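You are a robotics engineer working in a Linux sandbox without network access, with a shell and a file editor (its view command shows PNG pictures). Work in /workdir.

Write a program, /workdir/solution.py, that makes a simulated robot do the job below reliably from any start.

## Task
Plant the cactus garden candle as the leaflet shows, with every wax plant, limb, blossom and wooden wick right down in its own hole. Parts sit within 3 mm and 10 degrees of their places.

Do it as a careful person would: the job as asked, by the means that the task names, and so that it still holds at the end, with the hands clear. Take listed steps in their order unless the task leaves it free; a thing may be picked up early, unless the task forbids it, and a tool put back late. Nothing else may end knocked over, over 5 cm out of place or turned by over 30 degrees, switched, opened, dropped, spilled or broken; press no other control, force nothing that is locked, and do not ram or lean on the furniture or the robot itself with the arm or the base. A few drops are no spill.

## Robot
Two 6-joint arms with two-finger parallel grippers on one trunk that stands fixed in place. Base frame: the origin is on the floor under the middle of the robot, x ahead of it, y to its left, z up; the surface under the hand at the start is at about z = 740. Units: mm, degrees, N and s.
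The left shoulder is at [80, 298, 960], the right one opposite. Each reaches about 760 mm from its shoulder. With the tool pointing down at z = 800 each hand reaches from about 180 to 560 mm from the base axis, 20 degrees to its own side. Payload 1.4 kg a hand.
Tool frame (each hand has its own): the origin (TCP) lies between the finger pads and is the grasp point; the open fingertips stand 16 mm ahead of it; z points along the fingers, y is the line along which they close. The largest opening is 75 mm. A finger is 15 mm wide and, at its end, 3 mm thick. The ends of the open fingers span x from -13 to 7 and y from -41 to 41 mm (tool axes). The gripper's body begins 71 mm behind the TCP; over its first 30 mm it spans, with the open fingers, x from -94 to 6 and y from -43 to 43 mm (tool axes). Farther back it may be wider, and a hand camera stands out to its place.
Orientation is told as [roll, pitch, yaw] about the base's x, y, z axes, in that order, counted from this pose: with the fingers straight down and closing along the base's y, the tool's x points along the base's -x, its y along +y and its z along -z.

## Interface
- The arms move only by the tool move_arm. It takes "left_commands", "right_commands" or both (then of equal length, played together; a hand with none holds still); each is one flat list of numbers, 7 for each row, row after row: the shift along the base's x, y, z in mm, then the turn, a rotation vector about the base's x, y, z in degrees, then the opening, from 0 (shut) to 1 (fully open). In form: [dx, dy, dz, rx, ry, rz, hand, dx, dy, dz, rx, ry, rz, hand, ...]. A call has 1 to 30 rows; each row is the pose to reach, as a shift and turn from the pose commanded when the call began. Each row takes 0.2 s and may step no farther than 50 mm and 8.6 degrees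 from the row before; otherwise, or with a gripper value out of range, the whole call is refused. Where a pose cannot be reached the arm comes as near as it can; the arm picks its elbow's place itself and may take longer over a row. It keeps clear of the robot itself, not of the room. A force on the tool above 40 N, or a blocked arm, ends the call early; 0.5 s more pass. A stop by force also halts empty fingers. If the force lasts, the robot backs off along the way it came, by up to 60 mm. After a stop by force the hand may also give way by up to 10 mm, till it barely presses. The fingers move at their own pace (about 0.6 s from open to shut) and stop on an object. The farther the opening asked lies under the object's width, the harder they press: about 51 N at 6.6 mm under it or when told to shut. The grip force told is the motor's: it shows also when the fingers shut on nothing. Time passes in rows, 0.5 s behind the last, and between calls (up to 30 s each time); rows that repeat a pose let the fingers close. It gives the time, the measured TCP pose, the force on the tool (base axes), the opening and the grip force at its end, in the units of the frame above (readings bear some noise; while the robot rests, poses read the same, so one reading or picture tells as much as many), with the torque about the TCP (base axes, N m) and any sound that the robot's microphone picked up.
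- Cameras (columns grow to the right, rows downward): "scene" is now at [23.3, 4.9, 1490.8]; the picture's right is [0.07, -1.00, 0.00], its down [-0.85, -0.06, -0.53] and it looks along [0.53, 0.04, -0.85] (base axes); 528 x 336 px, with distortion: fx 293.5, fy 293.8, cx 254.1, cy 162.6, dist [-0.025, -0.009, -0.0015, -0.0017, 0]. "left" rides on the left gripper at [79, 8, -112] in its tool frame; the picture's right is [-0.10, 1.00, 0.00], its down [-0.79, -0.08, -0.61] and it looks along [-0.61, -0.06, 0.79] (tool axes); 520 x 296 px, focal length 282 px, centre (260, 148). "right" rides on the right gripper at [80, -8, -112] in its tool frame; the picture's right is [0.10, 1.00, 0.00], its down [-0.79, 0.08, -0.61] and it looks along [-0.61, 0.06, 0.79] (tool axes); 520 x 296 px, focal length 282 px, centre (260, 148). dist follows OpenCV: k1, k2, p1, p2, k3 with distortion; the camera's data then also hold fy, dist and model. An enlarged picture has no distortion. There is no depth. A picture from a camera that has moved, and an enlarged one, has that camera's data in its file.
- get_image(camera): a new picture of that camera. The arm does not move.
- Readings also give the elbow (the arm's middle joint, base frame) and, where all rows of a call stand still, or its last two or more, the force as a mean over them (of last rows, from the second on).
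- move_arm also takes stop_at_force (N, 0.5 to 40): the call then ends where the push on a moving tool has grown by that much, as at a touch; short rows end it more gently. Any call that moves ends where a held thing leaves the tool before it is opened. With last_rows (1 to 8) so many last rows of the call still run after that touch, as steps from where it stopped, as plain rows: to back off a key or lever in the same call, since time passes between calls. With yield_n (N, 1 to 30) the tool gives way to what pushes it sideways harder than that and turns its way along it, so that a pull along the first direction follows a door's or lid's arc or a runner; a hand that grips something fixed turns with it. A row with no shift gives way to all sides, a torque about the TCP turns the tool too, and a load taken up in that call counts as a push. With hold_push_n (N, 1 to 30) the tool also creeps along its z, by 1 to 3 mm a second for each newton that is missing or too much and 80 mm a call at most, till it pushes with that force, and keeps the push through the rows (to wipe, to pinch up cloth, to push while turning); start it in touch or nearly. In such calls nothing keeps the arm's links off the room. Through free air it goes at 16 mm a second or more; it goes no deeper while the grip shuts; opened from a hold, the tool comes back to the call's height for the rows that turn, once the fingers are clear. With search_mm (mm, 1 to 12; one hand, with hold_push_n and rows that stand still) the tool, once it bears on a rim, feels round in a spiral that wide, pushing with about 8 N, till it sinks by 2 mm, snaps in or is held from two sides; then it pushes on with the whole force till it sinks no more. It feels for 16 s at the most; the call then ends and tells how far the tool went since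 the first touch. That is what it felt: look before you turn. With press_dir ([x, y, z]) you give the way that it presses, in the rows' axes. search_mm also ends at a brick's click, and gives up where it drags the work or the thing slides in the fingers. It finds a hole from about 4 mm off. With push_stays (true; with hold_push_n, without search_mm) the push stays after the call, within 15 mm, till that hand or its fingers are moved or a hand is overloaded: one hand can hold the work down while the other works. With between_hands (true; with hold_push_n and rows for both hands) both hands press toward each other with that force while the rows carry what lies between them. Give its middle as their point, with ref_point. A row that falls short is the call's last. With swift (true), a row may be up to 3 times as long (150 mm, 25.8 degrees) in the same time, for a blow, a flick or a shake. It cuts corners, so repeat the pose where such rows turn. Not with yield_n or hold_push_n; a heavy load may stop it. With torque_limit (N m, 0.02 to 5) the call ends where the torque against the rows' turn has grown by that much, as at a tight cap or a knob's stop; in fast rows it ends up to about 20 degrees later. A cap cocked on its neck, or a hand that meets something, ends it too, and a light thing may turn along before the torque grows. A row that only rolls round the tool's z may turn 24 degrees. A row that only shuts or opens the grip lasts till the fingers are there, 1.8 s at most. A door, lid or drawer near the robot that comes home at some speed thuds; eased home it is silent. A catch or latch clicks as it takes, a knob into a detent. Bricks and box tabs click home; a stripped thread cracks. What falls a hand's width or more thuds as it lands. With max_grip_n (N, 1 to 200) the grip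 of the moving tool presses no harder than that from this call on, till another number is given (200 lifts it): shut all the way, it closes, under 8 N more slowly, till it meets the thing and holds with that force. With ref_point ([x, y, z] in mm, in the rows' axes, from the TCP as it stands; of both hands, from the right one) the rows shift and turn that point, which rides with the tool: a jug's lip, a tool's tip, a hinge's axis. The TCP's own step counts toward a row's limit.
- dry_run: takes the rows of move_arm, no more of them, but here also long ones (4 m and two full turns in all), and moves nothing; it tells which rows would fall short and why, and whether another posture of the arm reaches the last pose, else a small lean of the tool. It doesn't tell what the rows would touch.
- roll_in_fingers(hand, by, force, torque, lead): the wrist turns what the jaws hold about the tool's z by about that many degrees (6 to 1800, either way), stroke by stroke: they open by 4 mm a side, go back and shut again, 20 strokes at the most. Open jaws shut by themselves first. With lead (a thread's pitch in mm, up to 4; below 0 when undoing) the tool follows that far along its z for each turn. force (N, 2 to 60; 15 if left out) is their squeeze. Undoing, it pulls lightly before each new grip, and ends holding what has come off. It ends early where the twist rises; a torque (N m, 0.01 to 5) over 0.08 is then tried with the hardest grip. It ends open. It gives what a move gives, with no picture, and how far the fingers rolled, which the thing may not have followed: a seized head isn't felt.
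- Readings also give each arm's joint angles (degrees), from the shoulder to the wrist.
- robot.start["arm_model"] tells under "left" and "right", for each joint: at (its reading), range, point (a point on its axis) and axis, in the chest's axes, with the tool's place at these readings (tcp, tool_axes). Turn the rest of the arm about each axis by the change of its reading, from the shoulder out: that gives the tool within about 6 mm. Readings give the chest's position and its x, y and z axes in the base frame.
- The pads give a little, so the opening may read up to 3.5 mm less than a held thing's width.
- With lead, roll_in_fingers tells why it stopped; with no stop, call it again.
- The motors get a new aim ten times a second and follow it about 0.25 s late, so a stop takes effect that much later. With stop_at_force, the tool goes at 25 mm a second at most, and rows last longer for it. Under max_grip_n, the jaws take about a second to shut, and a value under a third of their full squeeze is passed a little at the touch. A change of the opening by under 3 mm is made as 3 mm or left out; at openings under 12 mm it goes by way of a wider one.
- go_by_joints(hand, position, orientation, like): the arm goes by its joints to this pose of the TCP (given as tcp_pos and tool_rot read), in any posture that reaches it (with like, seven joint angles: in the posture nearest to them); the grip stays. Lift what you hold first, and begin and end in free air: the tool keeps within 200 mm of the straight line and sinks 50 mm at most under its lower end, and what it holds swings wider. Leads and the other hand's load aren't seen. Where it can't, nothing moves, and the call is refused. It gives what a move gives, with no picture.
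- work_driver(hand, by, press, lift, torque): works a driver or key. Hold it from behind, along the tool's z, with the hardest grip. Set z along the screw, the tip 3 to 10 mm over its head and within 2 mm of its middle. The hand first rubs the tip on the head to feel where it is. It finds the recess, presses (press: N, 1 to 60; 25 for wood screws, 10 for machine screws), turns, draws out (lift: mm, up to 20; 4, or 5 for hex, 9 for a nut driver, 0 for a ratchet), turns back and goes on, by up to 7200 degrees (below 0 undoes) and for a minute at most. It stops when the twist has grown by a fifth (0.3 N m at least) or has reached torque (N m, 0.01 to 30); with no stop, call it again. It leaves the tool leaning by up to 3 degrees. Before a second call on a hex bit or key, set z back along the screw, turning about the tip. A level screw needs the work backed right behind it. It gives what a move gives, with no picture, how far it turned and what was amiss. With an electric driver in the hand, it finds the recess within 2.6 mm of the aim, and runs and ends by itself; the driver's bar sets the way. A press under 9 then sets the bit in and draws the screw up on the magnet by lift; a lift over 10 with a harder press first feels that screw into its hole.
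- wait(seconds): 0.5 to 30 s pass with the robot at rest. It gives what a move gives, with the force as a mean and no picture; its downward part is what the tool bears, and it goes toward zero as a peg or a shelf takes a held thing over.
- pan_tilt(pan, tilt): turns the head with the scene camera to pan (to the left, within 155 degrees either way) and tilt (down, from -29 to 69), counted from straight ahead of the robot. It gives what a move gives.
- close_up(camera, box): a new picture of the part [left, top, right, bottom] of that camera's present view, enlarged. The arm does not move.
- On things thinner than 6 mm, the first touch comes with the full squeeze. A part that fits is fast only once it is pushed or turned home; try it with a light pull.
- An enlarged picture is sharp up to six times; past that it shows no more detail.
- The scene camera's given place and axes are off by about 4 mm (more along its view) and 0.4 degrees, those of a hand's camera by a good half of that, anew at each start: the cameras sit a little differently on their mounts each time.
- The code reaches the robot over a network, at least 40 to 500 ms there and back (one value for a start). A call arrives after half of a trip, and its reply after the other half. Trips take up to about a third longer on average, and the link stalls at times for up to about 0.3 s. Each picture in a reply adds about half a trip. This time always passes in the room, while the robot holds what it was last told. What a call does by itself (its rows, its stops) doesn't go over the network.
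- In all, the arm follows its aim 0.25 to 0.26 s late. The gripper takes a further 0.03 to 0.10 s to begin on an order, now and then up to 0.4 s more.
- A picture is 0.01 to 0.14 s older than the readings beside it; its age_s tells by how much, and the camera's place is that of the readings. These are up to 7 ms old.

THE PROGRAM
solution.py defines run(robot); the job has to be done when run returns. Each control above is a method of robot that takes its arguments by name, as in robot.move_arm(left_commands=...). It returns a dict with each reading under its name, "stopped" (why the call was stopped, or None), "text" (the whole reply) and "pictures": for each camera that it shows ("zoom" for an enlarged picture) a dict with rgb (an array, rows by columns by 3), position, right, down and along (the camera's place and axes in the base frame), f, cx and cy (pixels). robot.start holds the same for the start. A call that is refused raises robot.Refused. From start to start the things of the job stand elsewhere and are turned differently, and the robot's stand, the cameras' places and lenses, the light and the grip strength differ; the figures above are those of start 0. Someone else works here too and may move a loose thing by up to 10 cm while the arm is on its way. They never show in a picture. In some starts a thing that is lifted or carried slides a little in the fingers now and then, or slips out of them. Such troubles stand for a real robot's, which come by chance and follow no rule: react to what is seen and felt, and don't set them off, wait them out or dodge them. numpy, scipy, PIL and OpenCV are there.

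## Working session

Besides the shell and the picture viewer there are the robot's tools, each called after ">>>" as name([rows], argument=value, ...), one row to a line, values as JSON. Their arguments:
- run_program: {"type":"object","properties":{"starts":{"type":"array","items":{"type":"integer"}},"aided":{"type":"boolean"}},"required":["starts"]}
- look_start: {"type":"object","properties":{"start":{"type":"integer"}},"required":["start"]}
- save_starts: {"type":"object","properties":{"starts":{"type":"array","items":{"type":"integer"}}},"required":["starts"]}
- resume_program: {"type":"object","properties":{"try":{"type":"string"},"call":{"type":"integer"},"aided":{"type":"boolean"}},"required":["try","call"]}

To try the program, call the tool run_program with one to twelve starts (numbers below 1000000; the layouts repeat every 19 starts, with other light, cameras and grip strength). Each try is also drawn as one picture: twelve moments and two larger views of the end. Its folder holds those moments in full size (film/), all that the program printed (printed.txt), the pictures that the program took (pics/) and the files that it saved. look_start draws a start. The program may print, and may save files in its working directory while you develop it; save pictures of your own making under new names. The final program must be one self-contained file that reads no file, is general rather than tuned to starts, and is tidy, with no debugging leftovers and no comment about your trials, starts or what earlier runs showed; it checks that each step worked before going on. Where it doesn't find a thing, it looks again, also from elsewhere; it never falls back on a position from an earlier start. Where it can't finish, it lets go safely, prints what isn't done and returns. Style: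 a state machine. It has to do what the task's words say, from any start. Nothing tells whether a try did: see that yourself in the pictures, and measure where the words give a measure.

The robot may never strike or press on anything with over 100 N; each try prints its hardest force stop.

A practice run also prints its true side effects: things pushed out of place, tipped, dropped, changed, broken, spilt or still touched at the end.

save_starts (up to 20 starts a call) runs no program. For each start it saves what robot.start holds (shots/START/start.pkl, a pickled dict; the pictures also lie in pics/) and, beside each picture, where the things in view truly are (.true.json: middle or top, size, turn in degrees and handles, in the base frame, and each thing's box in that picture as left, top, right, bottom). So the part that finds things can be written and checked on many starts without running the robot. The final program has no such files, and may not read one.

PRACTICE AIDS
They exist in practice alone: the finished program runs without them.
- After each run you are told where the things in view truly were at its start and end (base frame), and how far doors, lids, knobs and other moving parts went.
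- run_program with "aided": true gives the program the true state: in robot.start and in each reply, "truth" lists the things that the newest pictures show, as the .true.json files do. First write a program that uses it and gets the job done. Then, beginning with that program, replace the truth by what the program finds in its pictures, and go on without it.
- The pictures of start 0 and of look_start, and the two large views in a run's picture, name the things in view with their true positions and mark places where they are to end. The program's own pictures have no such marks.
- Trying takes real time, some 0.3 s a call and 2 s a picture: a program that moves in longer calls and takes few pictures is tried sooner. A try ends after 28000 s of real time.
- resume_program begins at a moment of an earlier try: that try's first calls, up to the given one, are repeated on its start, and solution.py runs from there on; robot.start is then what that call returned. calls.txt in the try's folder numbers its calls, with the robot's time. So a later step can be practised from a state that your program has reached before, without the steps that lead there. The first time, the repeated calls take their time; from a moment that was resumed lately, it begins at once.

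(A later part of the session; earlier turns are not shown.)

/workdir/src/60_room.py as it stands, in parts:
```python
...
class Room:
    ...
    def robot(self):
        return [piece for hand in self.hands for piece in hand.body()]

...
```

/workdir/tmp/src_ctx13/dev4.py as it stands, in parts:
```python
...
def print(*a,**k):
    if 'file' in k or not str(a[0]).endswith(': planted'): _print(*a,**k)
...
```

>>> run_program(starts=[95,96,97,98,99,100,102,103,104,105])

```text
start 95: the program ran to its end; ended at 2085 s after 1514 calls; force stops 0; side effects: none; picture: runs/046_start95/film.png
truly, at the start (base frame, mm): large barrel cactus middle [566.0, 277.0, 772.0], turned -113.0 degrees; tall cactus trunk middle [442.0, 317.0, 762.0], turned -179.0 degrees; small barrel cactus middle [621.0, 489.0, 758.0], turned 138.0 degrees; large cactus pad middle [603.0, -120.0, 785.0], turned 0.0 degrees; cactus arm middle [373.0, -10.0, 769.0], turned -68.0 degrees; cactus arm middle [571.0, -229.0, 769.0], turned 14.0 degrees; small cactus pad middle [508.0, 275.0, 774.0], turned -90.0 degrees; small cactus pad middle [508.0, 350.0, 774.0], turned -90.0 degrees; pink blossom middle [471.0, 361.0, 760.0], turned 155.0 degrees; yellow blossom middle [483.0, -136.0, 760.0], turned 163.0 degrees; orange blossom middle [542.0, -162.0, 760.0], turned 151.0 degrees; purple rosette middle [360.0, -275.0, 763.0], turned 54.0 degrees; green rosette middle [419.0, 242.0, 762.0], turned 21.0 degrees; red rosette middle [336.0, 189.0, 754.0], turned 136.0 degrees; blue rosette middle [388.0, 403.0, 762.0], turned -4.0 degrees; white rosette middle [356.0, 80.0, 762.0], turned 33.0 degrees
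truly, at the end (base frame, mm): large barrel cactus middle [589.0, 178.0, 797.0], turned -115.0 degrees; tall cactus trunk middle [593.0, 85.0, 822.0], turned -89.0 degrees; small barrel cactus middle [531.0, 100.0, 792.0], turned 110.0 degrees; large cactus pad middle [593.0, -14.0, 805.0], turned -91.0 degrees; cactus arm middle [593.0, 117.0, 836.0], turned -61.0 degrees; cactus arm middle [594.0, 53.0, 848.0], turned 99.0 degrees; small cactus pad middle [593.0, 4.0, 847.0], turned 89.0 degrees; small cactus pad middle [593.0, -32.0, 847.0], turned -90.0 degrees; pink blossom middle [589.0, 178.0, 823.0], turned 132.0 degrees; yellow blossom middle [593.0, 85.0, 872.0], turned 146.0 degrees; orange blossom middle [532.0, 100.0, 813.0], turned 177.0 degrees; purple rosette middle [529.0, 192.0, 788.0], turned 82.0 degrees; green rosette middle [529.0, 148.0, 787.0], turned 10.0 degrees; red rosette middle [529.0, 52.0, 788.0], turned 100.0 degrees; blue rosette middle [529.0, 9.0, 787.0], turned -49.0 degrees; white rosette middle [529.0, -34.0, 787.0], turned 30.0 degrees
green arm pick the fingers have not closed on it @ 917
orange blossom insert it has not gone into its hole @ 1344
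planted 18 missing [] real 2089 cpu 162 mem 555

start 96: the program ran to its end; ended at 1876 s after 1504 calls; force stops 0; side effects: none; picture: runs/046_start96/film.png
truly, at the start (base frame, mm): large barrel cactus middle [619.0, 114.0, 772.0], turned 89.0 degrees; tall cactus trunk middle [621.0, 225.0, 764.0], turned 0.0 degrees; small barrel cactus middle [590.0, 402.0, 759.0], turned 138.0 degrees; cactus arm middle [397.0, -313.0, 769.0], turned -81.0 degrees; cactus arm middle [603.0, -378.0, 769.0], turned -171.0 degrees; small cactus pad middle [558.0, 125.0, 774.0], turned -90.0 degrees; small cactus pad middle [558.0, 200.0, 774.0], turned -90.0 degrees; pink blossom middle [508.0, 231.0, 760.0], turned -109.0 degrees; orange blossom middle [519.0, -350.0, 760.0], turned 123.0 degrees; purple rosette middle [476.0, -218.0, 763.0], turned -139.0 degrees; green rosette middle [469.0, -71.0, 762.0], turned -157.0 degrees; red rosette middle [470.0, 315.0, 763.0], turned -23.0 degrees; blue rosette middle [458.0, 88.0, 762.0], turned -88.0 degrees; white rosette middle [493.0, 33.0, 762.0], turned -71.0 degrees; wooden wick middle [463.0, -345.0, 769.0], turned -90.0 degrees; wooden wick middle [463.0, -420.0, 769.0], turned -90.0 degrees
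truly, at the end (base frame, mm): large barrel cactus middle [639.0, 28.0, 797.0], turned 74.0 degrees; tall cactus trunk middle [643.0, -65.0, 822.0], turned -89.0 degrees; small barrel cactus middle [581.0, -50.0, 792.0], turned -147.0 degrees; large cactus pad middle [643.0, -164.0, 805.0], turned -89.0 degrees; cactus arm middle [643.0, -33.0, 836.0], turned -91.0 degrees; cactus arm middle [643.0, -97.0, 848.0], turned -134.0 degrees; small cactus pad middle [643.0, -145.0, 847.0], turned 91.0 degrees; small cactus pad middle [643.0, -182.0, 847.0], turned -89.0 degrees; pink blossom middle [639.0, 28.0, 823.0], turned -130.0 degrees; yellow blossom middle [643.0, -65.0, 872.0], turned -48.0 degrees; orange blossom middle [582.0, -50.0, 813.0], turned 154.0 degrees; purple rosette middle [579.0, 43.0, 788.0], turned -109.0 degrees; green rosette middle [579.0, -2.0, 787.0], turned -148.0 degrees; red rosette middle [579.0, -98.0, 788.0], turned -15.0 degrees; blue rosette middle [579.0, -141.0, 787.0], turned -113.0 degrees; white rosette middle [579.0, -184.0, 787.0], turned -61.0 degrees
yellow blossom pick the fingers have not closed on it @ 1201
yellow blossom pick the fingers have not closed on it @ 1231
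planted 18 missing [] real 1935 cpu 170 mem 569

start 97: the program ran to its end; ended at 1840 s after 1326 calls; force stops 0; side effects: garden orange broken; picture: runs/046_start97/film.png
truly, at the start (base frame, mm): large barrel cactus middle [553.0, 280.0, 777.0], turned -90.0 degrees; tall cactus trunk middle [553.0, 355.0, 802.0], turned 0.0 degrees; small barrel cactus middle [566.0, 470.0, 767.0], turned -131.0 degrees; large cactus pad middle [553.0, -120.0, 785.0], turned 0.0 degrees; cactus arm middle [604.0, -150.0, 769.0], turned 155.0 degrees; cactus arm middle [419.0, -113.0, 769.0], turned 134.0 degrees; small cactus pad middle [458.0, 275.0, 774.0], turned -90.0 degrees; small cactus pad middle [458.0, 350.0, 774.0], turned -90.0 degrees; pink blossom middle [413.0, 401.0, 760.0], turned -36.0 degrees; yellow blossom middle [415.0, -170.0, 760.0], turned 177.0 degrees; orange blossom middle [508.0, -192.0, 760.0], turned 46.0 degrees; purple rosette middle [396.0, -53.0, 763.0], turned 121.0 degrees; green rosette middle [355.0, 379.0, 760.0], turned 18.0 degrees; red rosette middle [313.0, 475.0, 763.0], turned -75.0 degrees; blue rosette middle [301.0, 287.0, 762.0], turned 26.0 degrees; white rosette middle [289.0, -59.0, 753.0], turned 54.0 degrees
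truly, at the end (base frame, mm): large barrel cactus middle [538.0, 178.0, 797.0], turned -121.0 degrees; tall cactus trunk middle [543.0, 85.0, 822.0], turned -88.0 degrees; small barrel cactus middle [481.0, 100.0, 792.0], turned -160.0 degrees; large cactus pad middle [543.0, -14.0, 805.0], turned -90.0 degrees; cactus arm middle [544.0, 53.0, 848.0], turned 169.0 degrees; cactus arm middle [542.0, 117.0, 836.0], turned 121.0 degrees; small cactus pad middle [543.0, -32.0, 847.0], turned -89.0 degrees; small cactus pad middle [542.0, 5.0, 848.0], turned 90.0 degrees; pink blossom middle [538.0, 178.0, 823.0], turned -59.0 degrees; yellow blossom middle [543.0, 85.0, 872.0], turned -133.0 degrees; orange blossom middle [481.0, 101.0, 813.0], turned 43.0 degrees; purple rosette middle [478.0, 192.0, 788.0], turned 126.0 degrees; green rosette middle [479.0, 148.0, 787.0], turned 82.0 degrees; red rosette middle [479.0, 52.0, 788.0], turned -161.0 degrees; blue rosette middle [479.0, 9.0, 787.0], turned -116.0 degrees; white rosette middle [479.0, -34.0, 787.0], turned -46.0 degrees
planted 18 missing [] real 1864 cpu 141 mem 535

start 98: the program ran to its end; ended at 1836 s after 1467 calls; force stops 0; side effects: none; picture: runs/046_start98/film.png
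truly, at the start (base frame, mm): large barrel cactus middle [760.0, 214.0, 763.0], turned 134.0 degrees; tall cactus trunk middle [560.0, 291.0, 763.0], turned 51.0 degrees; small barrel cactus middle [798.0, 313.0, 756.0], turned -163.0 degrees; large cactus pad middle [653.0, -220.0, 785.0], turned 0.0 degrees; cactus arm middle [500.0, -359.0, 769.0], turned -113.0 degrees; cactus arm middle [490.0, -150.0, 769.0], turned 168.0 degrees; small cactus pad middle [558.0, 175.0, 774.0], turned -90.0 degrees; small cactus pad middle [558.0, 250.0, 774.0], turned -90.0 degrees; pink blossom middle [525.0, 249.0, 760.0], turned -128.0 degrees; purple rosette middle [415.0, -199.0, 763.0], turned 35.0 degrees; green rosette middle [702.0, 388.0, 753.0], turned 60.0 degrees; red rosette middle [394.0, 170.0, 763.0], turned -71.0 degrees; blue rosette middle [555.0, 376.0, 762.0], turned 178.0 degrees; white rosette middle [396.0, 38.0, 762.0], turned 111.0 degrees; wooden wick middle [463.0, -370.0, 769.0], turned -90.0 degrees
truly, at the end (base frame, mm): large barrel cactus middle [639.0, 77.0, 797.0], turned 14.0 degrees; tall cactus trunk middle [643.0, -15.0, 822.0], turned -90.0 degrees; small barrel cactus middle [581.0, 0.0, 792.0], turned 79.0 degrees; large cactus pad middle [643.0, -114.0, 805.0], turned -90.0 degrees; cactus arm middle [643.0, -47.0, 848.0], turned -83.0 degrees; cactus arm middle [643.0, 16.0, 836.0], turned 149.0 degrees; small cactus pad middle [642.0, -132.0, 847.0], turned -91.0 degrees; small cactus pad middle [643.0, -96.0, 847.0], turned 90.0 degrees; pink blossom middle [639.0, 77.0, 823.0], turned -140.0 degrees; yellow blossom middle [643.0, -15.0, 872.0], turned -39.0 degrees; orange blossom middle [581.0, 1.0, 813.0], turned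 115.0 degrees; purple rosette middle [579.0, 92.0, 788.0], turned 55.0 degrees; green rosette middle [579.0, 48.0, 787.0], turned 12.0 degrees; red rosette middle [579.0, -48.0, 788.0], turned -98.0 degrees; blue rosette middle [579.0, -91.0, 787.0], turned 165.0 degrees; white rosette middle [578.0, -134.0, 787.0], turned 110.0 degrees
white pale rosette pick it is not seen before the fingers @ 922
planted 18 missing [] real 1793 cpu 168 mem 579

start 99: the program ran to its end; ended at 2060 s after 1476 calls; force stops 0; side effects: none; picture: runs/046_start99/film.png
truly, at the start (base frame, mm): large barrel cactus middle [553.0, 130.0, 777.0], turned -90.0 degrees; tall cactus trunk middle [518.0, 215.0, 764.0], turned 147.0 degrees; small barrel cactus middle [516.0, 338.0, 758.0], turned -34.0 degrees; large cactus pad middle [553.0, -270.0, 785.0], turned 0.0 degrees; cactus arm middle [600.0, -455.0, 769.0], turned -128.0 degrees; cactus arm middle [400.0, -415.0, 769.0], turned 53.0 degrees; small cactus pad middle [458.0, 125.0, 774.0], turned -90.0 degrees; small cactus pad middle [458.0, 200.0, 774.0], turned -90.0 degrees; pink blossom middle [434.0, 274.0, 760.0], turned 167.0 degrees; orange blossom middle [421.0, -363.0, 760.0], turned -57.0 degrees; purple rosette middle [363.0, -136.0, 763.0], turned -170.0 degrees; green rosette middle [323.0, 55.0, 762.0], turned -62.0 degrees; red rosette middle [606.0, 268.0, 763.0], turned -10.0 degrees; blue rosette middle [306.0, 161.0, 762.0], turned 180.0 degrees; white rosette middle [618.0, -314.0, 753.0], turned -156.0 degrees; wooden wick middle [363.0, -420.0, 769.0], turned -90.0 degrees
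truly, at the end (base frame, mm): large barrel cactus middle [539.0, 27.0, 797.0], turned -101.0 degrees; tall cactus trunk middle [543.0, -65.0, 822.0], turned -93.0 degrees; small barrel cactus middle [481.0, -50.0, 792.0], turned -80.0 degrees; large cactus pad middle [543.0, -164.0, 805.0], turned -89.0 degrees; cactus arm middle [542.0, -97.0, 848.0], turned -49.0 degrees; cactus arm middle [545.0, -34.0, 836.0], turned 26.0 degrees; small cactus pad middle [543.0, -146.0, 847.0], turned 91.0 degrees; small cactus pad middle [543.0, -182.0, 847.0], turned -89.0 degrees; pink blossom middle [539.0, 28.0, 823.0], turned 155.0 degrees; yellow blossom middle [543.0, -65.0, 872.0], turned 37.0 degrees; orange blossom middle [481.0, -51.0, 813.0], turned 49.0 degrees; purple rosette middle [479.0, 42.0, 788.0], turned -161.0 degrees; green rosette middle [479.0, -2.0, 787.0], turned 9.0 degrees; red rosette middle [479.0, -98.0, 788.0], turned -48.0 degrees; blue rosette middle [479.0, -141.0, 787.0], turned 138.0 degrees; white rosette middle [479.0, -184.0, 787.0], turned -45.0 degrees
orange blossom insert it has not gone into its hole @ 1367
planted 18 missing [] real 2184 cpu 150 mem 535

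start 100: the program did not end by itself; ended at 416 s after 379 calls; force stops 0; side effects: none; picture: runs/046_start100/film.png
truly, at the start (base frame, mm): large barrel cactus middle [603.0, 280.0, 777.0], turned -90.0 degrees; tall cactus trunk middle [603.0, 355.0, 802.0], turned 0.0 degrees; small barrel cactus middle [697.0, 529.0, 758.0], turned 91.0 degrees; large cactus pad middle [603.0, -120.0, 785.0], turned 0.0 degrees; cactus arm middle [518.0, -219.0, 769.0], turned 130.0 degrees; cactus arm middle [660.0, -158.0, 769.0], turned 102.0 degrees; small cactus pad middle [508.0, 275.0, 774.0], turned -90.0 degrees; small cactus pad middle [508.0, 350.0, 774.0], turned -90.0 degrees; pink blossom middle [539.0, 388.0, 760.0], turned -13.0 degrees; yellow blossom middle [439.0, -78.0, 760.0], turned -12.0 degrees; orange blossom middle [515.0, -167.0, 760.0], turned 11.0 degrees; purple rosette middle [547.0, -284.0, 763.0], turned 151.0 degrees; green rosette middle [411.0, 95.0, 762.0], turned -33.0 degrees; red rosette middle [521.0, 484.0, 754.0], turned 134.0 degrees; blue rosette middle [417.0, 318.0, 762.0], turned 18.0 degrees; white rosette middle [383.0, -151.0, 762.0], turned -122.0 degrees
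truly, at the end (base frame, mm): large barrel cactus middle [589.0, 178.0, 797.0], turned -119.0 degrees; tall cactus trunk middle [593.0, 85.0, 822.0], turned -89.0 degrees; small barrel cactus middle [697.0, 529.0, 758.0], turned 91.0 degrees; large cactus pad middle [603.0, -120.0, 785.0], turned 0.0 degrees; cactus arm middle [518.0, -219.0, 769.0], turned 130.0 degrees; cactus arm middle [660.0, -158.0, 769.0], turned 102.0 degrees; small cactus pad middle [508.0, 275.0, 774.0], turned -90.0 degrees; small cactus pad middle [508.0, 350.0, 774.0], turned -90.0 degrees; yellow blossom middle [439.0, -78.0, 760.0], turned -12.0 degrees; orange blossom middle [515.0, -167.0, 760.0], turned 11.0 degrees; purple rosette middle [547.0, -284.0, 763.0], turned 151.0 degrees; green rosette middle [411.0, 95.0, 762.0], turned -33.0 degrees; red rosette middle [521.0, 484.0, 754.0], turned 134.0 degrees; blue rosette middle [417.0, 318.0, 762.0], turned 18.0 degrees; white rosette middle [383.0, -151.0, 762.0], turned -122.0 degrees; wooden wick middle [413.0, -195.0, 769.0], turned -90.0 degrees

start 102: the program ran to its end; ended at 2167 s after 1421 calls; force stops 0; side effects: none; picture: runs/046_start102/film.png
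truly, at the start (base frame, mm): tall cactus trunk middle [520.0, 237.0, 792.0], turned -90.0 degrees; small barrel cactus middle [527.0, 424.0, 767.0], turned -114.0 degrees; large cactus pad middle [553.0, -170.0, 785.0], turned 0.0 degrees; cactus arm middle [421.0, -367.0, 769.0], turned 3.0 degrees; cactus arm middle [267.0, -271.0, 748.0], turned 90.0 degrees; small cactus pad middle [458.0, 300.0, 774.0], turned -90.0 degrees; pink blossom middle [417.0, 291.0, 760.0], turned -42.0 degrees; yellow blossom middle [417.0, -111.0, 760.0], turned -110.0 degrees; orange blossom middle [503.0, -214.0, 760.0], turned -92.0 degrees; purple rosette middle [631.0, -264.0, 751.0], turned -123.0 degrees; green rosette middle [377.0, -67.0, 762.0], turned -3.0 degrees; red rosette middle [367.0, 152.0, 763.0], turned 109.0 degrees; blue rosette middle [328.0, 299.0, 762.0], turned 78.0 degrees; white rosette middle [551.0, -351.0, 762.0], turned 163.0 degrees; wooden wick middle [363.0, -245.0, 769.0], turned -90.0 degrees; wooden wick middle [363.0, -320.0, 769.0], turned -90.0 degrees
truly, at the end (base frame, mm): large barrel cactus middle [539.0, 128.0, 797.0], turned -119.0 degrees; tall cactus trunk middle [543.0, 35.0, 822.0], turned -91.0 degrees; small barrel cactus middle [481.0, 50.0, 792.0], turned -163.0 degrees; large cactus pad middle [543.0, -64.0, 805.0], turned -88.0 degrees; cactus arm middle [544.0, 67.0, 836.0], turned -20.0 degrees; cactus arm middle [542.0, 3.0, 848.0], turned 112.0 degrees; small cactus pad middle [542.0, -46.0, 847.0], turned 90.0 degrees; small cactus pad middle [543.0, -82.0, 847.0], turned -90.0 degrees; pink blossom middle [538.0, 128.0, 823.0], turned -55.0 degrees; yellow blossom middle [543.0, 35.0, 872.0], turned -84.0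 degrees; orange blossom middle [480.0, 50.0, 813.0], turned -90.0 degrees; purple rosette middle [479.0, 142.0, 788.0], turned -90.0 degrees; green rosette middle [479.0, 98.0, 787.0], turned 21.0 degrees; red rosette middle [479.0, 2.0, 788.0], turned 6.0 degrees; blue rosette middle [479.0, -41.0, 787.0], turned 48.0 degrees; white rosette middle [479.0, -84.0, 787.0], turned -1.0 degrees
planted 18 missing [] real 2123 cpu 185 mem 553

start 103: the program ran to its end; ended at 2560 s after 1521 calls; force stops 0; side effects: none; picture: runs/046_start103/film.png
truly, at the start (base frame, mm): large barrel cactus middle [693.0, 172.0, 763.0], turned 164.0 degrees; tall cactus trunk middle [363.0, 71.0, 762.0], turned 35.0 degrees; small barrel cactus middle [564.0, 207.0, 767.0], turned 12.0 degrees; large cactus pad middle [603.0, -220.0, 785.0], turned 0.0 degrees; cactus arm middle [593.0, -256.0, 769.0], turned 37.0 degrees; cactus arm middle [437.0, -416.0, 769.0], turned 116.0 degrees; small cactus pad middle [508.0, 175.0, 774.0], turned -90.0 degrees; small cactus pad middle [508.0, 250.0, 774.0], turned -90.0 degrees; pink blossom middle [473.0, 345.0, 760.0], turned 103.0 degrees; yellow blossom middle [450.0, -234.0, 760.0], turned -122.0 degrees; orange blossom middle [452.0, -286.0, 760.0], turned 171.0 degrees; purple rosette middle [649.0, -369.0, 763.0], turned -153.0 degrees; green rosette middle [634.0, 232.0, 760.0], turned -106.0 degrees; red rosette middle [443.0, 203.0, 763.0], turned 77.0 degrees; blue rosette middle [357.0, 236.0, 762.0], turned 30.0 degrees; white rosette middle [485.0, -413.0, 762.0], turned 11.0 degrees
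truly, at the end (base frame, mm): large barrel cactus middle [589.0, 78.0, 797.0], turned -79.0 degrees; tall cactus trunk middle [593.0, -15.0, 822.0], turned -90.0 degrees; small barrel cactus middle [531.0, 0.0, 792.0], turned -12.0 degrees; large cactus pad middle [593.0, -114.0, 805.0], turned -89.0 degrees; cactus arm middle [593.0, -47.0, 848.0], turned 79.0 degrees; cactus arm middle [593.0, 17.0, 836.0], turned 118.0 degrees; small cactus pad middle [593.0, -133.0, 847.0], turned -89.0 degrees; small cactus pad middle [593.0, -96.0, 847.0], turned 91.0 degrees; pink blossom middle [589.0, 77.0, 823.0], turned 75.0 degrees; yellow blossom middle [593.0, -15.0, 872.0], turned -122.0 degrees; orange blossom middle [530.0, 0.0, 813.0], turned -164.0 degrees; purple rosette middle [529.0, 92.0, 788.0], turned -113.0 degrees; green rosette middle [529.0, 48.0, 787.0], turned -108.0 degrees; red rosette middle [529.0, -48.0, 788.0], turned 48.0 degrees; blue rosette middle [529.0, -91.0, 787.0], turned 174.0 degrees; white rosette middle [529.0, -134.0, 787.0], turned 129.0 degrees
green trunk pick the right arm did not get through: stopped in row 4 (right hand): the held thing left the  @ 344
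blue plump rosette pick it is not seen before the fingers @ 890
planted 18 missing [] real 2377 cpu 171 mem 548

start 104: the program ran to its end; ended at 2148 s after 1366 calls; force stops 0; side effects: none; picture: runs/046_start104/film.png
truly, at the start (base frame, mm): large barrel cactus middle [553.0, 180.0, 777.0], turned -90.0 degrees; tall cactus trunk middle [471.0, 376.0, 762.0], turned -56.0 degrees; small barrel cactus middle [589.0, 263.0, 767.0], turned 167.0 degrees; large cactus pad middle [553.0, -220.0, 785.0], turned 0.0 degrees; cactus arm middle [557.0, -250.0, 769.0], turned 167.0 degrees; cactus arm middle [338.0, -392.0, 769.0], turned -11.0 degrees; small cactus pad middle [458.0, 175.0, 774.0], turned -90.0 degrees; small cactus pad middle [458.0, 250.0, 774.0], turned -90.0 degrees; pink blossom middle [411.0, 339.0, 760.0], turned -137.0 degrees; yellow blossom middle [498.0, -195.0, 760.0], turned 97.0 degrees; orange blossom middle [505.0, -289.0, 760.0], turned -120.0 degrees; purple rosette middle [404.0, -264.0, 763.0], turned -72.0 degrees; green rosette middle [301.0, 10.0, 762.0], turned 122.0 degrees; red rosette middle [315.0, 148.0, 763.0], turned -92.0 degrees; blue rosette middle [339.0, 64.0, 762.0], turned -47.0 degrees; white rosette middle [401.0, -208.0, 762.0], turned -94.0 degrees
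truly, at the end (base frame, mm): large barrel cactus middle [539.0, 78.0, 797.0], turned -109.0 degrees; tall cactus trunk middle [543.0, -15.0, 822.0], turned -91.0 degrees; small barrel cactus middle [481.0, 0.0, 792.0], turned 141.0 degrees; large cactus pad middle [543.0, -114.0, 805.0], turned -88.0 degrees; cactus arm middle [544.0, 17.0, 836.0], turned 132.0 degrees; cactus arm middle [543.0, -47.0, 848.0], turned 81.0 degrees; small cactus pad middle [544.0, -132.0, 847.0], turned -88.0 degrees; small cactus pad middle [542.0, -96.0, 847.0], turned 92.0 degrees; pink blossom middle [539.0, 79.0, 823.0], turned -168.0 degrees; yellow blossom middle [543.0, -15.0, 872.0], turned 118.0 degrees; orange blossom middle [481.0, 0.0, 813.0], turned -63.0 degrees; purple rosette middle [479.0, 92.0, 788.0], turned -42.0 degrees; green rosette middle [479.0, 48.0, 787.0], turned 114.0 degrees; red rosette middle [479.0, -48.0, 788.0], turned -119.0 degrees; blue rosette middle [479.0, -91.0, 787.0], turned -69.0 degrees; white rosette middle [479.0, -134.0, 787.0], turned 5.0 degrees
planted 18 missing [] real 1994 cpu 144 mem 544

start 105: the program ran to its end; ended at 1702 s after 1384 calls; force stops 0; side effects: none; picture: runs/046_start105/film.png
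truly, at the start (base frame, mm): large barrel cactus middle [653.0, 180.0, 777.0], turned -90.0 degrees; tall cactus trunk middle [698.0, 252.0, 762.0], turned -52.0 degrees; small barrel cactus middle [662.0, 387.0, 758.0], turned 106.0 degrees; large cactus pad middle [653.0, -220.0, 785.0], turned 0.0 degrees; cactus arm middle [560.0, -409.0, 757.0], turned 180.0 degrees; cactus arm middle [513.0, -118.0, 769.0], turned 5.0 degrees; small cactus pad middle [558.0, 175.0, 774.0], turned -90.0 degrees; small cactus pad middle [558.0, 250.0, 774.0], turned -90.0 degrees; pink blossom middle [512.0, 323.0, 760.0], turned 10.0 degrees; yellow blossom middle [518.0, -256.0, 760.0], turned 58.0 degrees; orange blossom middle [558.0, -295.0, 765.0], turned -90.0 degrees; purple rosette middle [384.0, -182.0, 754.0], turned -155.0 degrees; green rosette middle [429.0, 216.0, 762.0], turned -56.0 degrees; red rosette middle [439.0, -33.0, 763.0], turned -4.0 degrees; blue rosette middle [589.0, 331.0, 762.0], turned -81.0 degrees; white rosette middle [400.0, -273.0, 762.0], turned 19.0 degrees
truly, at the end (base frame, mm): large barrel cactus middle [639.0, 78.0, 797.0], turned -100.0 degrees; tall cactus trunk middle [643.0, -15.0, 822.0], turned -92.0 degrees; small barrel cactus middle [581.0, 0.0, 792.0], turned 72.0 degrees; large cactus pad middle [643.0, -114.0, 805.0], turned -87.0 degrees; cactus arm middle [642.0, -47.0, 848.0], turned -59.0 degrees; cactus arm middle [644.0, 17.0, 836.0], turned 1.0 degrees; small cactus pad middle [644.0, -132.0, 847.0], turned -84.0 degrees; small cactus pad middle [642.0, -96.0, 847.0], turned 92.0 degrees; pink blossom middle [639.0, 77.0, 823.0], turned -12.0 degrees; yellow blossom middle [643.0, -15.0, 872.0], turned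 86.0 degrees; orange blossom middle [580.0, 1.0, 813.0], turned -109.0 degrees; purple rosette middle [579.0, 92.0, 788.0], turned -114.0 degrees; green rosette middle [579.0, 48.0, 787.0], turned -74.0 degrees; red rosette middle [579.0, -48.0, 788.0], turned -7.0 degrees; blue rosette middle [579.0, -91.0, 787.0], turned -84.0 degrees; white rosette middle [578.0, -134.0, 787.0], turned 64.0 degrees
planted 18 missing [] real 1770 cpu 153 mem 527
```

```bash
cd /workdir; ls runs/046_start100; tail -5 runs/046_start100/printed.txt; tail -8 runs/046_start100/trace.txt | cut -c1-300; tail -4 runs/046_start100/calls.txt; dmesg 2>/dev/null | tail -5; free -m
```

```text
calls.txt
cp
film
film.png
fits
k.pkl
pics
printed.txt
solution.py
trace.txt
    press 1.5 0 part at [ 0.2  1.7 -0.4] F [2.1, -0.6, 2.1]
    press 0.5 0 part at [-0.3  0.9 -0.1] F [-1.2, 0.2, -0.1]
   refit#8 green trunk True agree 0.39 clash 0.00 spill 0.02 moved [0.2 0.3 0.3] [-0.3 -0.7  0.4] l(0.4)[-0.2  0.2] r(0.3)[-0.  -0.1] s(1.0)[-0.4  0.2]
release @365 t398 cpu73 
   refit#9 green trunk True agree 0.68 clash 0.00 spill 0.00 moved [ 0.  -0.   0.7] [-0.3 -0.2  0.5] l(0.4)[0.2 0.1] r(0.3)[0.  0.1] s(1.0)[-0.1  0.1]
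take_stock @371 t404 cpu73 
   holes 12.0 shift 0.1
choose @379 t416 cpu75 
376 415.9 s move_arm
377 416.0 s close_up
378 416.2 s close_up
379 416.3 s close_up
               total        used        free      shared  buff/cache   available
Mem:            3984         368        3621          13         236        3616
Swap:              0           0           0
```

```bash
cd /workdir; grep -n "orange" runs/046_start97/trace.txt | cut -c1-220; awk '/^pick.*orange/,0' runs/046_start97/trace.txt | cut -c1-260 | head -50
```

```text
19:   identify orange [  -3. -272.  761.] [('orange blossom', array([  -4.4, -272.6,  761.2]), array([ 0.01, -0.02, -1.  ]), np.float64(1.14))]
486:pick @1187 t1681 cpu130 orange blossom right cost 9.7 lean 8 w 22 at [  -4. -273.  761.] tilt 179
488:   refit#106 orange blossom True agree 0.74 clash 0.00 spill 0.00 moved [0.4 1.  0.1] [0.2 0.3 0. ] r(0.4)[0.1 0. ] s(1.0)[-0.4 -0.5]
494:   refit#107 orange blossom True agree 0.33 clash 0.00 spill 0.00 moved [0.4 0.2 0.7] [-0.1  0.6 -0.1] r(0.4)[ 0.1 -0. ] s(1.0)[ 0.4 -0.8]
498:   refit#108 orange blossom True agree 0.41 clash 0.00 spill 0.00 moved [-0.1 -0.1 -0. ] [-0.1  0.   0. ] r(0.4)[0. 0.]
502:   refit#109 orange blossom True agree 0.41 clash 0.00 spill 0.00 moved [-0.2 -1.9  1.5] [1.  0.1 0.5] l(0.4)[ 0.  -0.4] r(1.0)[-0.2 -0.9] s(1.0)[-0.1 -0.2]
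508:   refit#112 orange blossom True agree 0.41 clash 0.00 spill 0.00 moved [-0.9  0.6 -0.2] [0.8 0.9 0. ] l(0.3)[-0.2 -0.1] r(0.3)[-0.1 -0.1] r(0.3)[ 0.1 -0. ]
515:   refit#113 orange blossom True agree 0.08 clash 0.00 spill 0.00 moved [-0.   0.2 -0.1] [0.2 0.2 0. ] l(1.0)[ 0.  -0.1] r(0.4)[ 0. -0.]
517:   refit#114 orange blossom True agree 0.48 clash 0.00 spill 0.00 moved [ 0.   0.3 -0.3] [ 0.4  0.4 -0.2] l(1.0)[ 0.6 -0.6] r(0.4)[0.1 0.1]
540:   refit#132 orange blossom True agree 0.35 clash 0.00 spill 0.00 moved [0.2 0.2 0.2] [-0.2  1.4  0.2] l(0.3)[0.1 0. ] r(0.3)[-0.1 -0.1] s(1.0)[-0.5  0.5]
pick @1187 t1681 cpu130 orange blossom right cost 9.7 lean 8 w 22 at [  -4. -273.  761.] tilt 179
    r creep [2.7 0.6 2.5] gap  F [-5.6, -1.9, 0.0]
   refit#106 orange blossom True agree 0.74 clash 0.00 spill 0.00 moved [0.4 1.  0.1] [0.2 0.3 0. ] r(0.4)[0.1 0. ] s(1.0)[-0.4 -0.5]
    r creep [2.6 0.4 1.2] gap  F [-1.4, -0.8, 0.4]
    r creep [-0.3  0.7  0.2] gap  F [-3.3, -1.4, 0.4]
    closed right 20.6 16.5
    withdraw True 32
check_hold @1199 t1710 cpu130 
   refit#107 orange blossom True agree 0.33 clash 0.00 spill 0.00 moved [0.4 0.2 0.7] [-0.1  0.6 -0.1] r(0.4)[ 0.1 -0. ] s(1.0)[ 0.4 -0.8]
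plan_on @1202 t1710 cpu131 
hand_over @1202 t1710 cpu132 cost 8.0 w 22
    l creep [0.1 0.2 0.6] gap  F [1.2, 0.0, -0.8]
   refit#108 orange blossom True agree 0.41 clash 0.00 spill 0.00 moved [-0.1 -0.1 -0. ] [-0.1  0.   0. ] r(0.4)[0. 0.]
    l creep [0.3 0.1 0.4] gap  F [1.1, 0.5, 0.1]
    closed left 19.4 16.3
check_hold @1217 t1739 cpu132 
   refit#109 orange blossom True agree 0.41 clash 0.00 spill 0.00 moved [-0.2 -1.9  1.5] [1.  0.1 0.5] l(0.4)[ 0.  -0.4] r(1.0)[-0.2 -0.9] s(1.0)[-0.1 -0.2]
plan_on @1224 t1739 cpu132 
line_up @1224 t1739 cpu132 cost 0.0 lean 67 to [-32.  20. 811.]
    l creep [ 1.2 -0.6  1.8] gap  F [-0.3, 0.4, 0.9]
   refit#110 teal small barrel True agree 0.89 clash 0.00 spill 0.00 moved [-0.  0.  0.] [ 0.1  0.1 -0.6] l(2.0)[1.7 0.2] r(2.0)[-0.7  0.7]
   refit#111 teal small barrel True agree 0.87 clash 0.00 spill 0.00 moved [-0.1  0.1 -0. ] [-0.1 -0.1  0.1] l(0.4)[-0.  0.] r(0.4)[-0.  -0.1] r(0.5)[ 0.4 -0.1]
   refit#112 orange blossom True agree 0.41 clash 0.00 spill 0.00 moved [-0.9  0.6 -0.2] [0.8 0.9 0. ] l(0.3)[-0.2 -0.1] r(0.3)[-0.1 -0.1] r(0.3)[ 0.1 -0. ]
insert @1238 t1760 cpu133 
    l creep [-1.  -0.6  1.2] gap  F [0.0, -0.2, 0.9]
    l creep [ 0.4  0.7 -0.2] gap  F [0.1, -0.2, 0.5]
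    press 1.5 0 part at [-2.6  1.1  2.4] F [-0.3, -0.1, 1.3]
    press 1.5 0 part at [-0.2 -0.3  0.2] F [-0.8, 0.4, 0.8]
    press 0.5 0 part at [ 0.4 -0.2  0.5] F [0.2, -0.4, 0.2]
   refit#113 orange blossom True agree 0.08 clash 0.00 spill 0.00 moved [-0.   0.2 -0.1] [0.2 0.2 0. ] l(1.0)[ 0.  -0.1] r(0.4)[ 0. -0.]
release @1247 t1773 cpu133 
   refit#114 orange blossom True agree 0.48 clash 0.00 spill 0.00 moved [ 0.   0.3 -0.3] [ 0.4  0.4 -0.2] l(1.0)[ 0.6 -0.6] r(0.4)[0.1 0.1]
take_stock @1252 t1779 cpu134 
   holes 12.0 shift 0.1
choose @1261 t1791 cpu135 
inspect @1261 t1791 cpu135 
   refit#115 green large barrel True agree 0.75 clash 0.00 spill 0.00 moved [-0.1 -0.   0.2] [ 0.7 -0.8  0.5] r(2.0)[-0.4  1. ] s(1.0)[-0.   0.3]
   refit#116 green trunk True agree 0.56 clash 0.00 spill 0.00 moved [0.1 0.1 0.6] [ 0.8 -1.1 -0.8] r(0.9)[-0.5 -0.1]
   refit NO VIEWS
   refit#117 lime large pad True agree 0.74 clash 0.00 spill 0.00 moved [-0.  -0.  -0.5] [-0.3  2.2 -0.9] l(2.3)[-2.2 -2.3] r(2.0)[-0.1 -0.3]
   refit#118 brown wick True agree 0.53 clash 0.00 spill 0.00 moved [0.3 0.1 0.3] [-0.4 -0.1 -1.4] l(1.0)[0.9 0.8] r(1.2)[-0.7 -1.3]
   refit#119 brown wick True agree 0.91 clash 0.00 spill 0.04 moved [ 0.  -0.1  0.1] [-0.2  0.6  0.1] l(0.7)[-0.1  0.4] r(0.8)[ 0.2 -0.1] s(1.0)[0.4 0.5]
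   refit#120 teal small barrel True agree 0.56 clash 0.00 spill 0.01 moved [0.1 0.2 0.5] [ 0.2 -0.1 -0.2] l(0.5)[0.1 0.1] r(0.6)[-0.  -0.1] s(1.0)[-0.9 -0. ]
   refit#121 purple leafy rosette True agree 0.84 clash 0.00 spill 0.00 moved [ 0.1 -0.   1. ] [-0.3 -0.2  0.1] l(0.4)[-0.  0.] r(0.5)[-0.1 -0.2]
   refit#122 green plump rosette True agree 0.70 clash 0.00 spill 0.00 moved [ 0.1 -0.1  0.7] [-0.2 -0.1 -0. ] l(0.3)[-0.1  0.1] r(0.5)[ 0.1 -0. ] s(1.0)[0.1 0.3]
   refit#123 red rose True agree 0.81 clash 0.00 spill 0.00 moved [-0.2  0.3  0.1] [ 0.3 -0.   0. ] l(0.3)[0.1 0.2] r(0.4)[0.4 0.5] s(1.0)[ 0.  -0.1]
   refit#124 blue plump rosette True agree 0.67 clash 0.00 spill 0.00 moved [-0.1 -0.  -0.2] [0.4 0.3 0.2] l(0.3)[-0.  -0.1] r(0.3)[-0.  0.]
   refit#125 white pale rosette True agree 0.81 clash 0.00 spill 0.00 moved [-0.1 -0.5  1.1] [ 0.1 -0.  -0. ] l(0.3)[-0.3  0.1] r(0.3)[ 0.2 -0.1]
   refit#126 green arm True agree 0.28 clash 0.00 spill 0.00 moved [0.  0.  0.8] [-0.5 -0.   0. ] l(0.3)[ 0.  -0.1] r(0.3)[-0.1 -0. ] s(1.0)[-0.2  0.1]
   refit#127 green arm True agree 0.44 clash 0.00 spill 0.00 moved [ 0.2 -0.1  1.2] [-0.3  1.1 -0.1] l(0.3)[-0.   0.1] r(0.3)[-0.  -0.1] s(1.0)[0.2 0.1]
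```

```bash
cd /workdir; python tmp/f.py 046_start97 - 106 107 108 109 112 114 132
```

```text
(no output)
```

View /workdir/tmp/o.png

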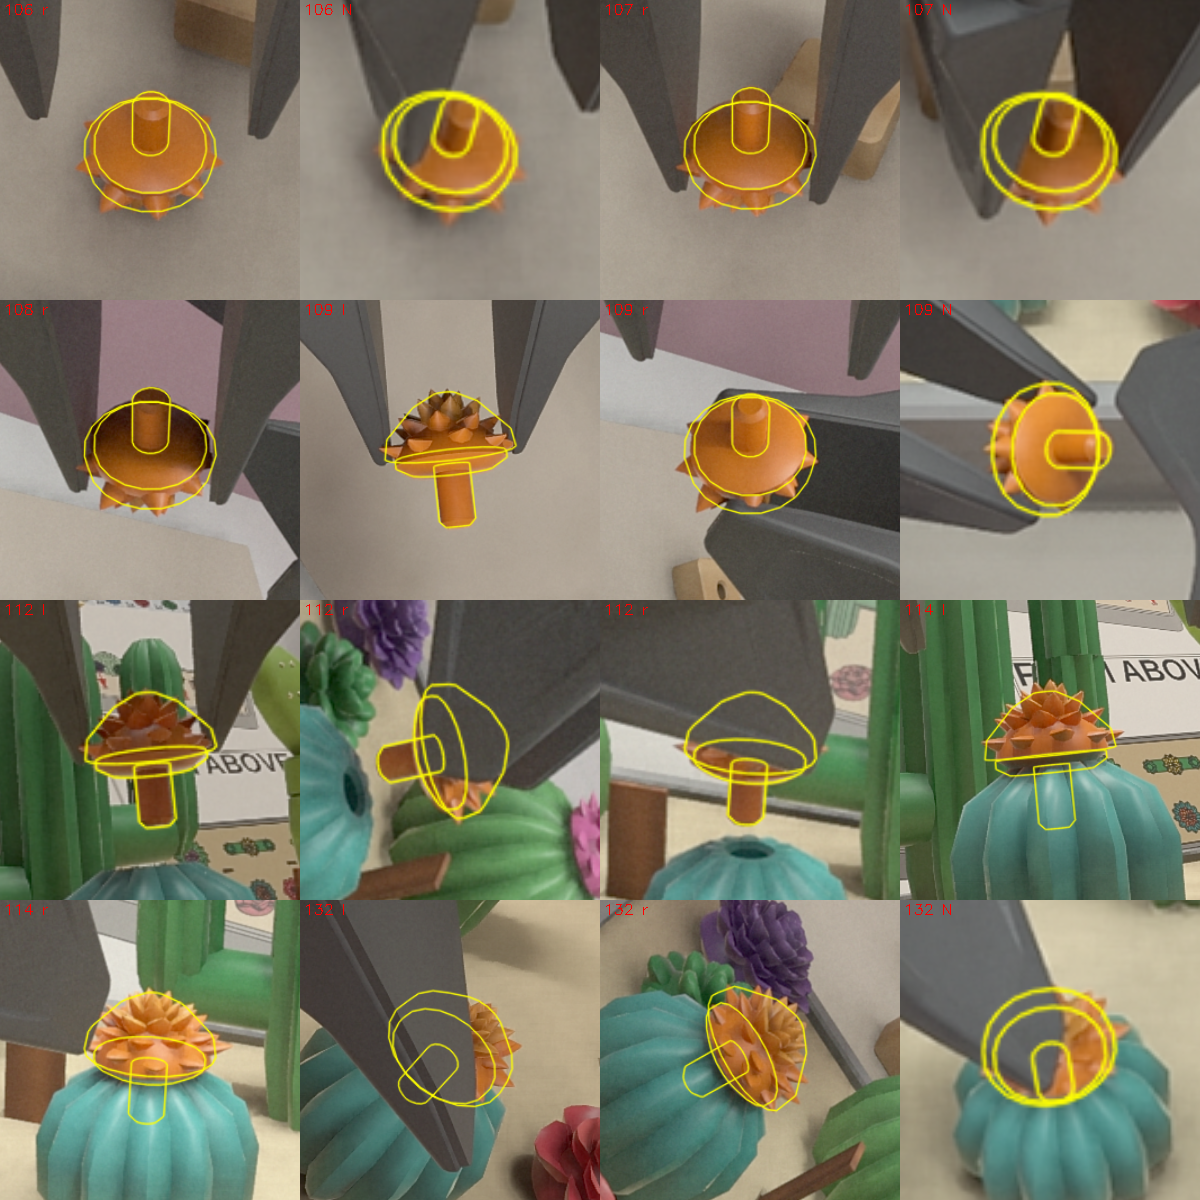

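```bash
cd /workdir; cat > solution.py <<'EOF'
def run(robot):
    print(robot.start['text'])
EOF
```

```text
(no output)
```

>>> resume_program(try="046_start97", call=1214)

```text
start 97: the program ran to its end; ended at 1733 s after 0 calls; force stops 0; side effects: garden orange is still touched; picture: runs/047_start97/film.png
truly, at the start (base frame, mm): large barrel cactus middle [553.0, 280.0, 777.0], turned -90.0 degrees; tall cactus trunk middle [553.0, 355.0, 802.0], turned 0.0 degrees; small barrel cactus middle [566.0, 470.0, 767.0], turned -131.0 degrees; large cactus pad middle [553.0, -120.0, 785.0], turned 0.0 degrees; cactus arm middle [604.0, -150.0, 769.0], turned 155.0 degrees; cactus arm middle [419.0, -113.0, 769.0], turned 134.0 degrees; small cactus pad middle [458.0, 275.0, 774.0], turned -90.0 degrees; small cactus pad middle [458.0, 350.0, 774.0], turned -90.0 degrees; pink blossom middle [413.0, 401.0, 760.0], turned -36.0 degrees; yellow blossom middle [415.0, -170.0, 760.0], turned 177.0 degrees; orange blossom middle [508.0, -192.0, 760.0], turned 46.0 degrees; purple rosette middle [396.0, -53.0, 763.0], turned 121.0 degrees; green rosette middle [355.0, 379.0, 760.0], turned 18.0 degrees; red rosette middle [313.0, 475.0, 763.0], turned -75.0 degrees; blue rosette middle [301.0, 287.0, 762.0], turned 26.0 degrees; white rosette middle [289.0, -59.0, 753.0], turned 54.0 degrees
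truly, at the end (base frame, mm): large barrel cactus middle [538.0, 178.0, 797.0], turned -121.0 degrees; tall cactus trunk middle [543.0, 85.0, 822.0], turned -88.0 degrees; small barrel cactus middle [481.0, 100.0, 792.0], turned -160.0 degrees; large cactus pad middle [543.0, -14.0, 805.0], turned -90.0 degrees; cactus arm middle [544.0, 53.0, 848.0], turned 169.0 degrees; cactus arm middle [542.0, 117.0, 836.0], turned 121.0 degrees; small cactus pad middle [543.0, -32.0, 847.0], turned -89.0 degrees; small cactus pad middle [542.0, 5.0, 848.0], turned 90.0 degrees; pink blossom middle [538.0, 178.0, 823.0], turned -59.0 degrees; yellow blossom middle [543.0, 85.0, 872.0], turned -133.0 degrees; orange blossom middle [370.0, 69.0, 904.0], turned 169.0 degrees; green rosette middle [479.0, 148.0, 787.0], turned 82.0 degrees; red rosette middle [479.0, 52.0, 788.0], turned -161.0 degrees; blue rosette middle [479.0, 9.0, 787.0], turned -116.0 degrees; beige work board middle [453.0, 80.0, 751.0], turned -90.0 degrees; concrete trough middle [513.0, 80.0, 767.0], turned -90.0 degrees
t: 1732.8
left_tcp_pos: [368.8, 78.3, 901.4]
left_tool_rot: [-13.5, 55.7, 53.4]
left_wrist_force: [1.0, 0.9, -0.8]
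left_torque: [0.05, 0.01, -0.02]
left_finger_gap: 29.0
left_gripper_force: 0.0
left_joint angles: [10.9, 38.8, 0.0, 98.0, 57.4, 34.4, 63.9]
left_elbow: [242.1, 265.0, 1165.9]
right_tcp_pos: [368.4, 66.0, 909.9]
right_tool_rot: [-56.2, -9.1, 157.7]
right_wrist_force: [-0.2, 0.0, -0.7]
right_torque: [-0.01, 0.02, 0.02]
right_finger_gap: 20.6
right_gripper_force: 16.9
right_joint angles: [47.4, 14.6, 0.0, 129.5, -17.9, 68.2, -94.4]
right_elbow: [119.0, -236.0, 1215.0]
left joints allow a turn about the tool's z of: [190.0, -50.0]
chest position: [-0.1, 0.1, 959.9]
chest axes: [[1.0, 0.0, 0.0], [0.0, 1.0, 0.0], [0.0, 0.0, 1.0]]
head pan, tilt: [0.0, 52.1]
```

```bash
cd /workdir; cat > solution.py <<'EOF'
def run(robot):
    r=robot.move_arm(left_commands=[0,0,0,0,0,0,0],max_grip_n=20.0)
    print({k:r[k] for k in r if 'gap' in k or 'force' in k or k=='t'}); print(r['text'][-300:])
EOF
```

```text
(no output)
```

>>> resume_program(try="046_start97", call=1214)

```text
start 97: the program ran to its end; ended at 1735 s after 1 calls; force stops 0; side effects: garden orange broken; garden orange is still touched; picture: runs/048_start97/film.png
truly, at the start (base frame, mm): large barrel cactus middle [553.0, 280.0, 777.0], turned -90.0 degrees; tall cactus trunk middle [553.0, 355.0, 802.0], turned 0.0 degrees; small barrel cactus middle [566.0, 470.0, 767.0], turned -131.0 degrees; large cactus pad middle [553.0, -120.0, 785.0], turned 0.0 degrees; cactus arm middle [604.0, -150.0, 769.0], turned 155.0 degrees; cactus arm middle [419.0, -113.0, 769.0], turned 134.0 degrees; small cactus pad middle [458.0, 275.0, 774.0], turned -90.0 degrees; small cactus pad middle [458.0, 350.0, 774.0], turned -90.0 degrees; pink blossom middle [413.0, 401.0, 760.0], turned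 -36.0 degrees; yellow blossom middle [415.0, -170.0, 760.0], turned 177.0 degrees; orange blossom middle [508.0, -192.0, 760.0], turned 46.0 degrees; purple rosette middle [396.0, -53.0, 763.0], turned 121.0 degrees; green rosette middle [355.0, 379.0, 760.0], turned 18.0 degrees; red rosette middle [313.0, 475.0, 763.0], turned -75.0 degrees; blue rosette middle [301.0, 287.0, 762.0], turned 26.0 degrees; white rosette middle [289.0, -59.0, 753.0], turned 54.0 degrees
truly, at the end (base frame, mm): large barrel cactus middle [538.0, 178.0, 797.0], turned -121.0 degrees; tall cactus trunk middle [543.0, 85.0, 822.0], turned -88.0 degrees; small barrel cactus middle [481.0, 100.0, 792.0], turned -160.0 degrees; large cactus pad middle [543.0, -14.0, 805.0], turned -90.0 degrees; cactus arm middle [544.0, 53.0, 848.0], turned 169.0 degrees; cactus arm middle [542.0, 117.0, 836.0], turned 121.0 degrees; small cactus pad middle [543.0, -32.0, 847.0], turned -89.0 degrees; small cactus pad middle [542.0, 5.0, 848.0], turned 90.0 degrees; pink blossom middle [538.0, 178.0, 823.0], turned -59.0 degrees; yellow blossom middle [543.0, 85.0, 872.0], turned -133.0 degrees; orange blossom middle [369.0, 69.0, 904.0], turned 170.0 degrees; red rosette middle [479.0, 52.0, 788.0], turned -161.0 degrees; blue rosette middle [479.0, 9.0, 787.0], turned -116.0 degrees; white rosette middle [479.0, -34.0, 787.0], turned -46.0 degrees; wooden wick middle [515.0, 32.0, 789.0], turned -90.0 degrees; beige work board middle [453.0, 80.0, 751.0], turned -90.0 degrees
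{'t': 1734.9, 'left_wrist_force': [-0.1, 0.4, 0.1], 'left_mean force': [1.88, 0.31, -0.27], 'left_finger_gap': 19.4, 'left_gripper_force': 16.2, 'right_wrist_force': [3.0, 3.1, -0.6], 'right_mean force': [0.27, 0.31, -0.22], 'right_finger_gap': 19.6, 'right_gripper_force': 16.3}
ce: 16.3
right_joint angles: [47.2, 14.6, 0.0, 129.7, -18.1, 67.9, -94.4]
right_elbow: [119.0, -237.0, 1216.1]
left joints allow a turn about the tool's z of: [190.0, -50.0]
chest position: [-0.1, 0.1, 959.9]
chest axes: [[1.0, 0.0, 0.0], [0.0, 1.0, 0.0], [0.0, 0.0, 1.0]]
head pan, tilt: [0.0, 52.1]
```

```bash
cd /workdir; cat > solution.py <<'EOF'
def run(robot):
    def show(tag,r): print(tag,{k:r[k] for k in r if 'gap' in k or 'gripper_force' in k or k=='t'})
    for f in (30,40):
        show(f,robot.move_arm(right_commands=[0,0,0,0,0,0,0]*3,max_grip_n=f))
EOF
```

```text
(no output)
```

>>> resume_program(try="046_start97", call=1214)

```text
start 97: the program ran to its end; ended at 1736 s after 2 calls; force stops 0; side effects: garden orange broken; garden orange is still touched; picture: runs/049_start97/film.png
truly, at the start (base frame, mm): large barrel cactus middle [553.0, 280.0, 777.0], turned -90.0 degrees; tall cactus trunk middle [553.0, 355.0, 802.0], turned 0.0 degrees; small barrel cactus middle [566.0, 470.0, 767.0], turned -131.0 degrees; large cactus pad middle [553.0, -120.0, 785.0], turned 0.0 degrees; cactus arm middle [604.0, -150.0, 769.0], turned 155.0 degrees; cactus arm middle [419.0, -113.0, 769.0], turned 134.0 degrees; small cactus pad middle [458.0, 275.0, 774.0], turned -90.0 degrees; small cactus pad middle [458.0, 350.0, 774.0], turned -90.0 degrees; pink blossom middle [413.0, 401.0, 760.0], turned -36.0 degrees; yellow blossom middle [415.0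, -170.0, 760.0], turned 177.0 degrees; orange blossom middle [508.0, -192.0, 760.0], turned 46.0 degrees; purple rosette middle [396.0, -53.0, 763.0], turned 121.0 degrees; green rosette middle [355.0, 379.0, 760.0], turned 18.0 degrees; red rosette middle [313.0, 475.0, 763.0], turned -75.0 degrees; blue rosette middle [301.0, 287.0, 762.0], turned 26.0 degrees; white rosette middle [289.0, -59.0, 753.0], turned 54.0 degrees
truly, at the end (base frame, mm): large barrel cactus middle [538.0, 178.0, 797.0], turned -121.0 degrees; tall cactus trunk middle [543.0, 85.0, 822.0], turned -88.0 degrees; small barrel cactus middle [481.0, 100.0, 792.0], turned -160.0 degrees; large cactus pad middle [543.0, -14.0, 805.0], turned -90.0 degrees; cactus arm middle [544.0, 53.0, 848.0], turned 169.0 degrees; cactus arm middle [542.0, 117.0, 836.0], turned 121.0 degrees; small cactus pad middle [543.0, -32.0, 847.0], turned -89.0 degrees; small cactus pad middle [542.0, 5.0, 848.0], turned 90.0 degrees; pink blossom middle [538.0, 178.0, 823.0], turned -59.0 degrees; yellow blossom middle [543.0, 85.0, 872.0], turned -133.0 degrees; orange blossom middle [370.0, 70.0, 905.0], turned 170.0 degrees; red rosette middle [479.0, 52.0, 788.0], turned -161.0 degrees; blue rosette middle [479.0, 9.0, 787.0], turned -116.0 degrees; white rosette middle [479.0, -34.0, 787.0], turned -46.0 degrees; wooden wick middle [515.0, 32.0, 789.0], turned -90.0 degrees; beige work board middle [453.0, 80.0, 751.0], turned -90.0 degrees
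30 {'t': 1734.2, 'left_finger_gap': 29.0, 'left_gripper_force': 0.0, 'right_finger_gap': 18.6, 'right_gripper_force': 26.2}
40 {'t': 1735.5, 'left_finger_gap': 29.0, 'left_gripper_force': 0.1, 'right_finger_gap': 17.2, 'right_gripper_force': 30.9}
```

```bash
cd /workdir; cat runs/049_start97/printed.txt; cat > solution.py <<'EOF'
def run(robot):
    def show(tag,r): print(tag,{k:r[k] for k in r if 'gap' in k or 'gripper_force' in k or k=='t'})
    show(14,robot.move_arm(left_commands=[0,0,0,0,0,0,0],max_grip_n=14))
EOF
```

```text
30 {'t': 1734.2, 'left_finger_gap': 29.0, 'left_gripper_force': 0.0, 'right_finger_gap': 18.6, 'right_gripper_force': 26.2}
40 {'t': 1735.5, 'left_finger_gap': 29.0, 'left_gripper_force': 0.1, 'right_finger_gap': 17.2, 'right_gripper_force': 30.9}
```

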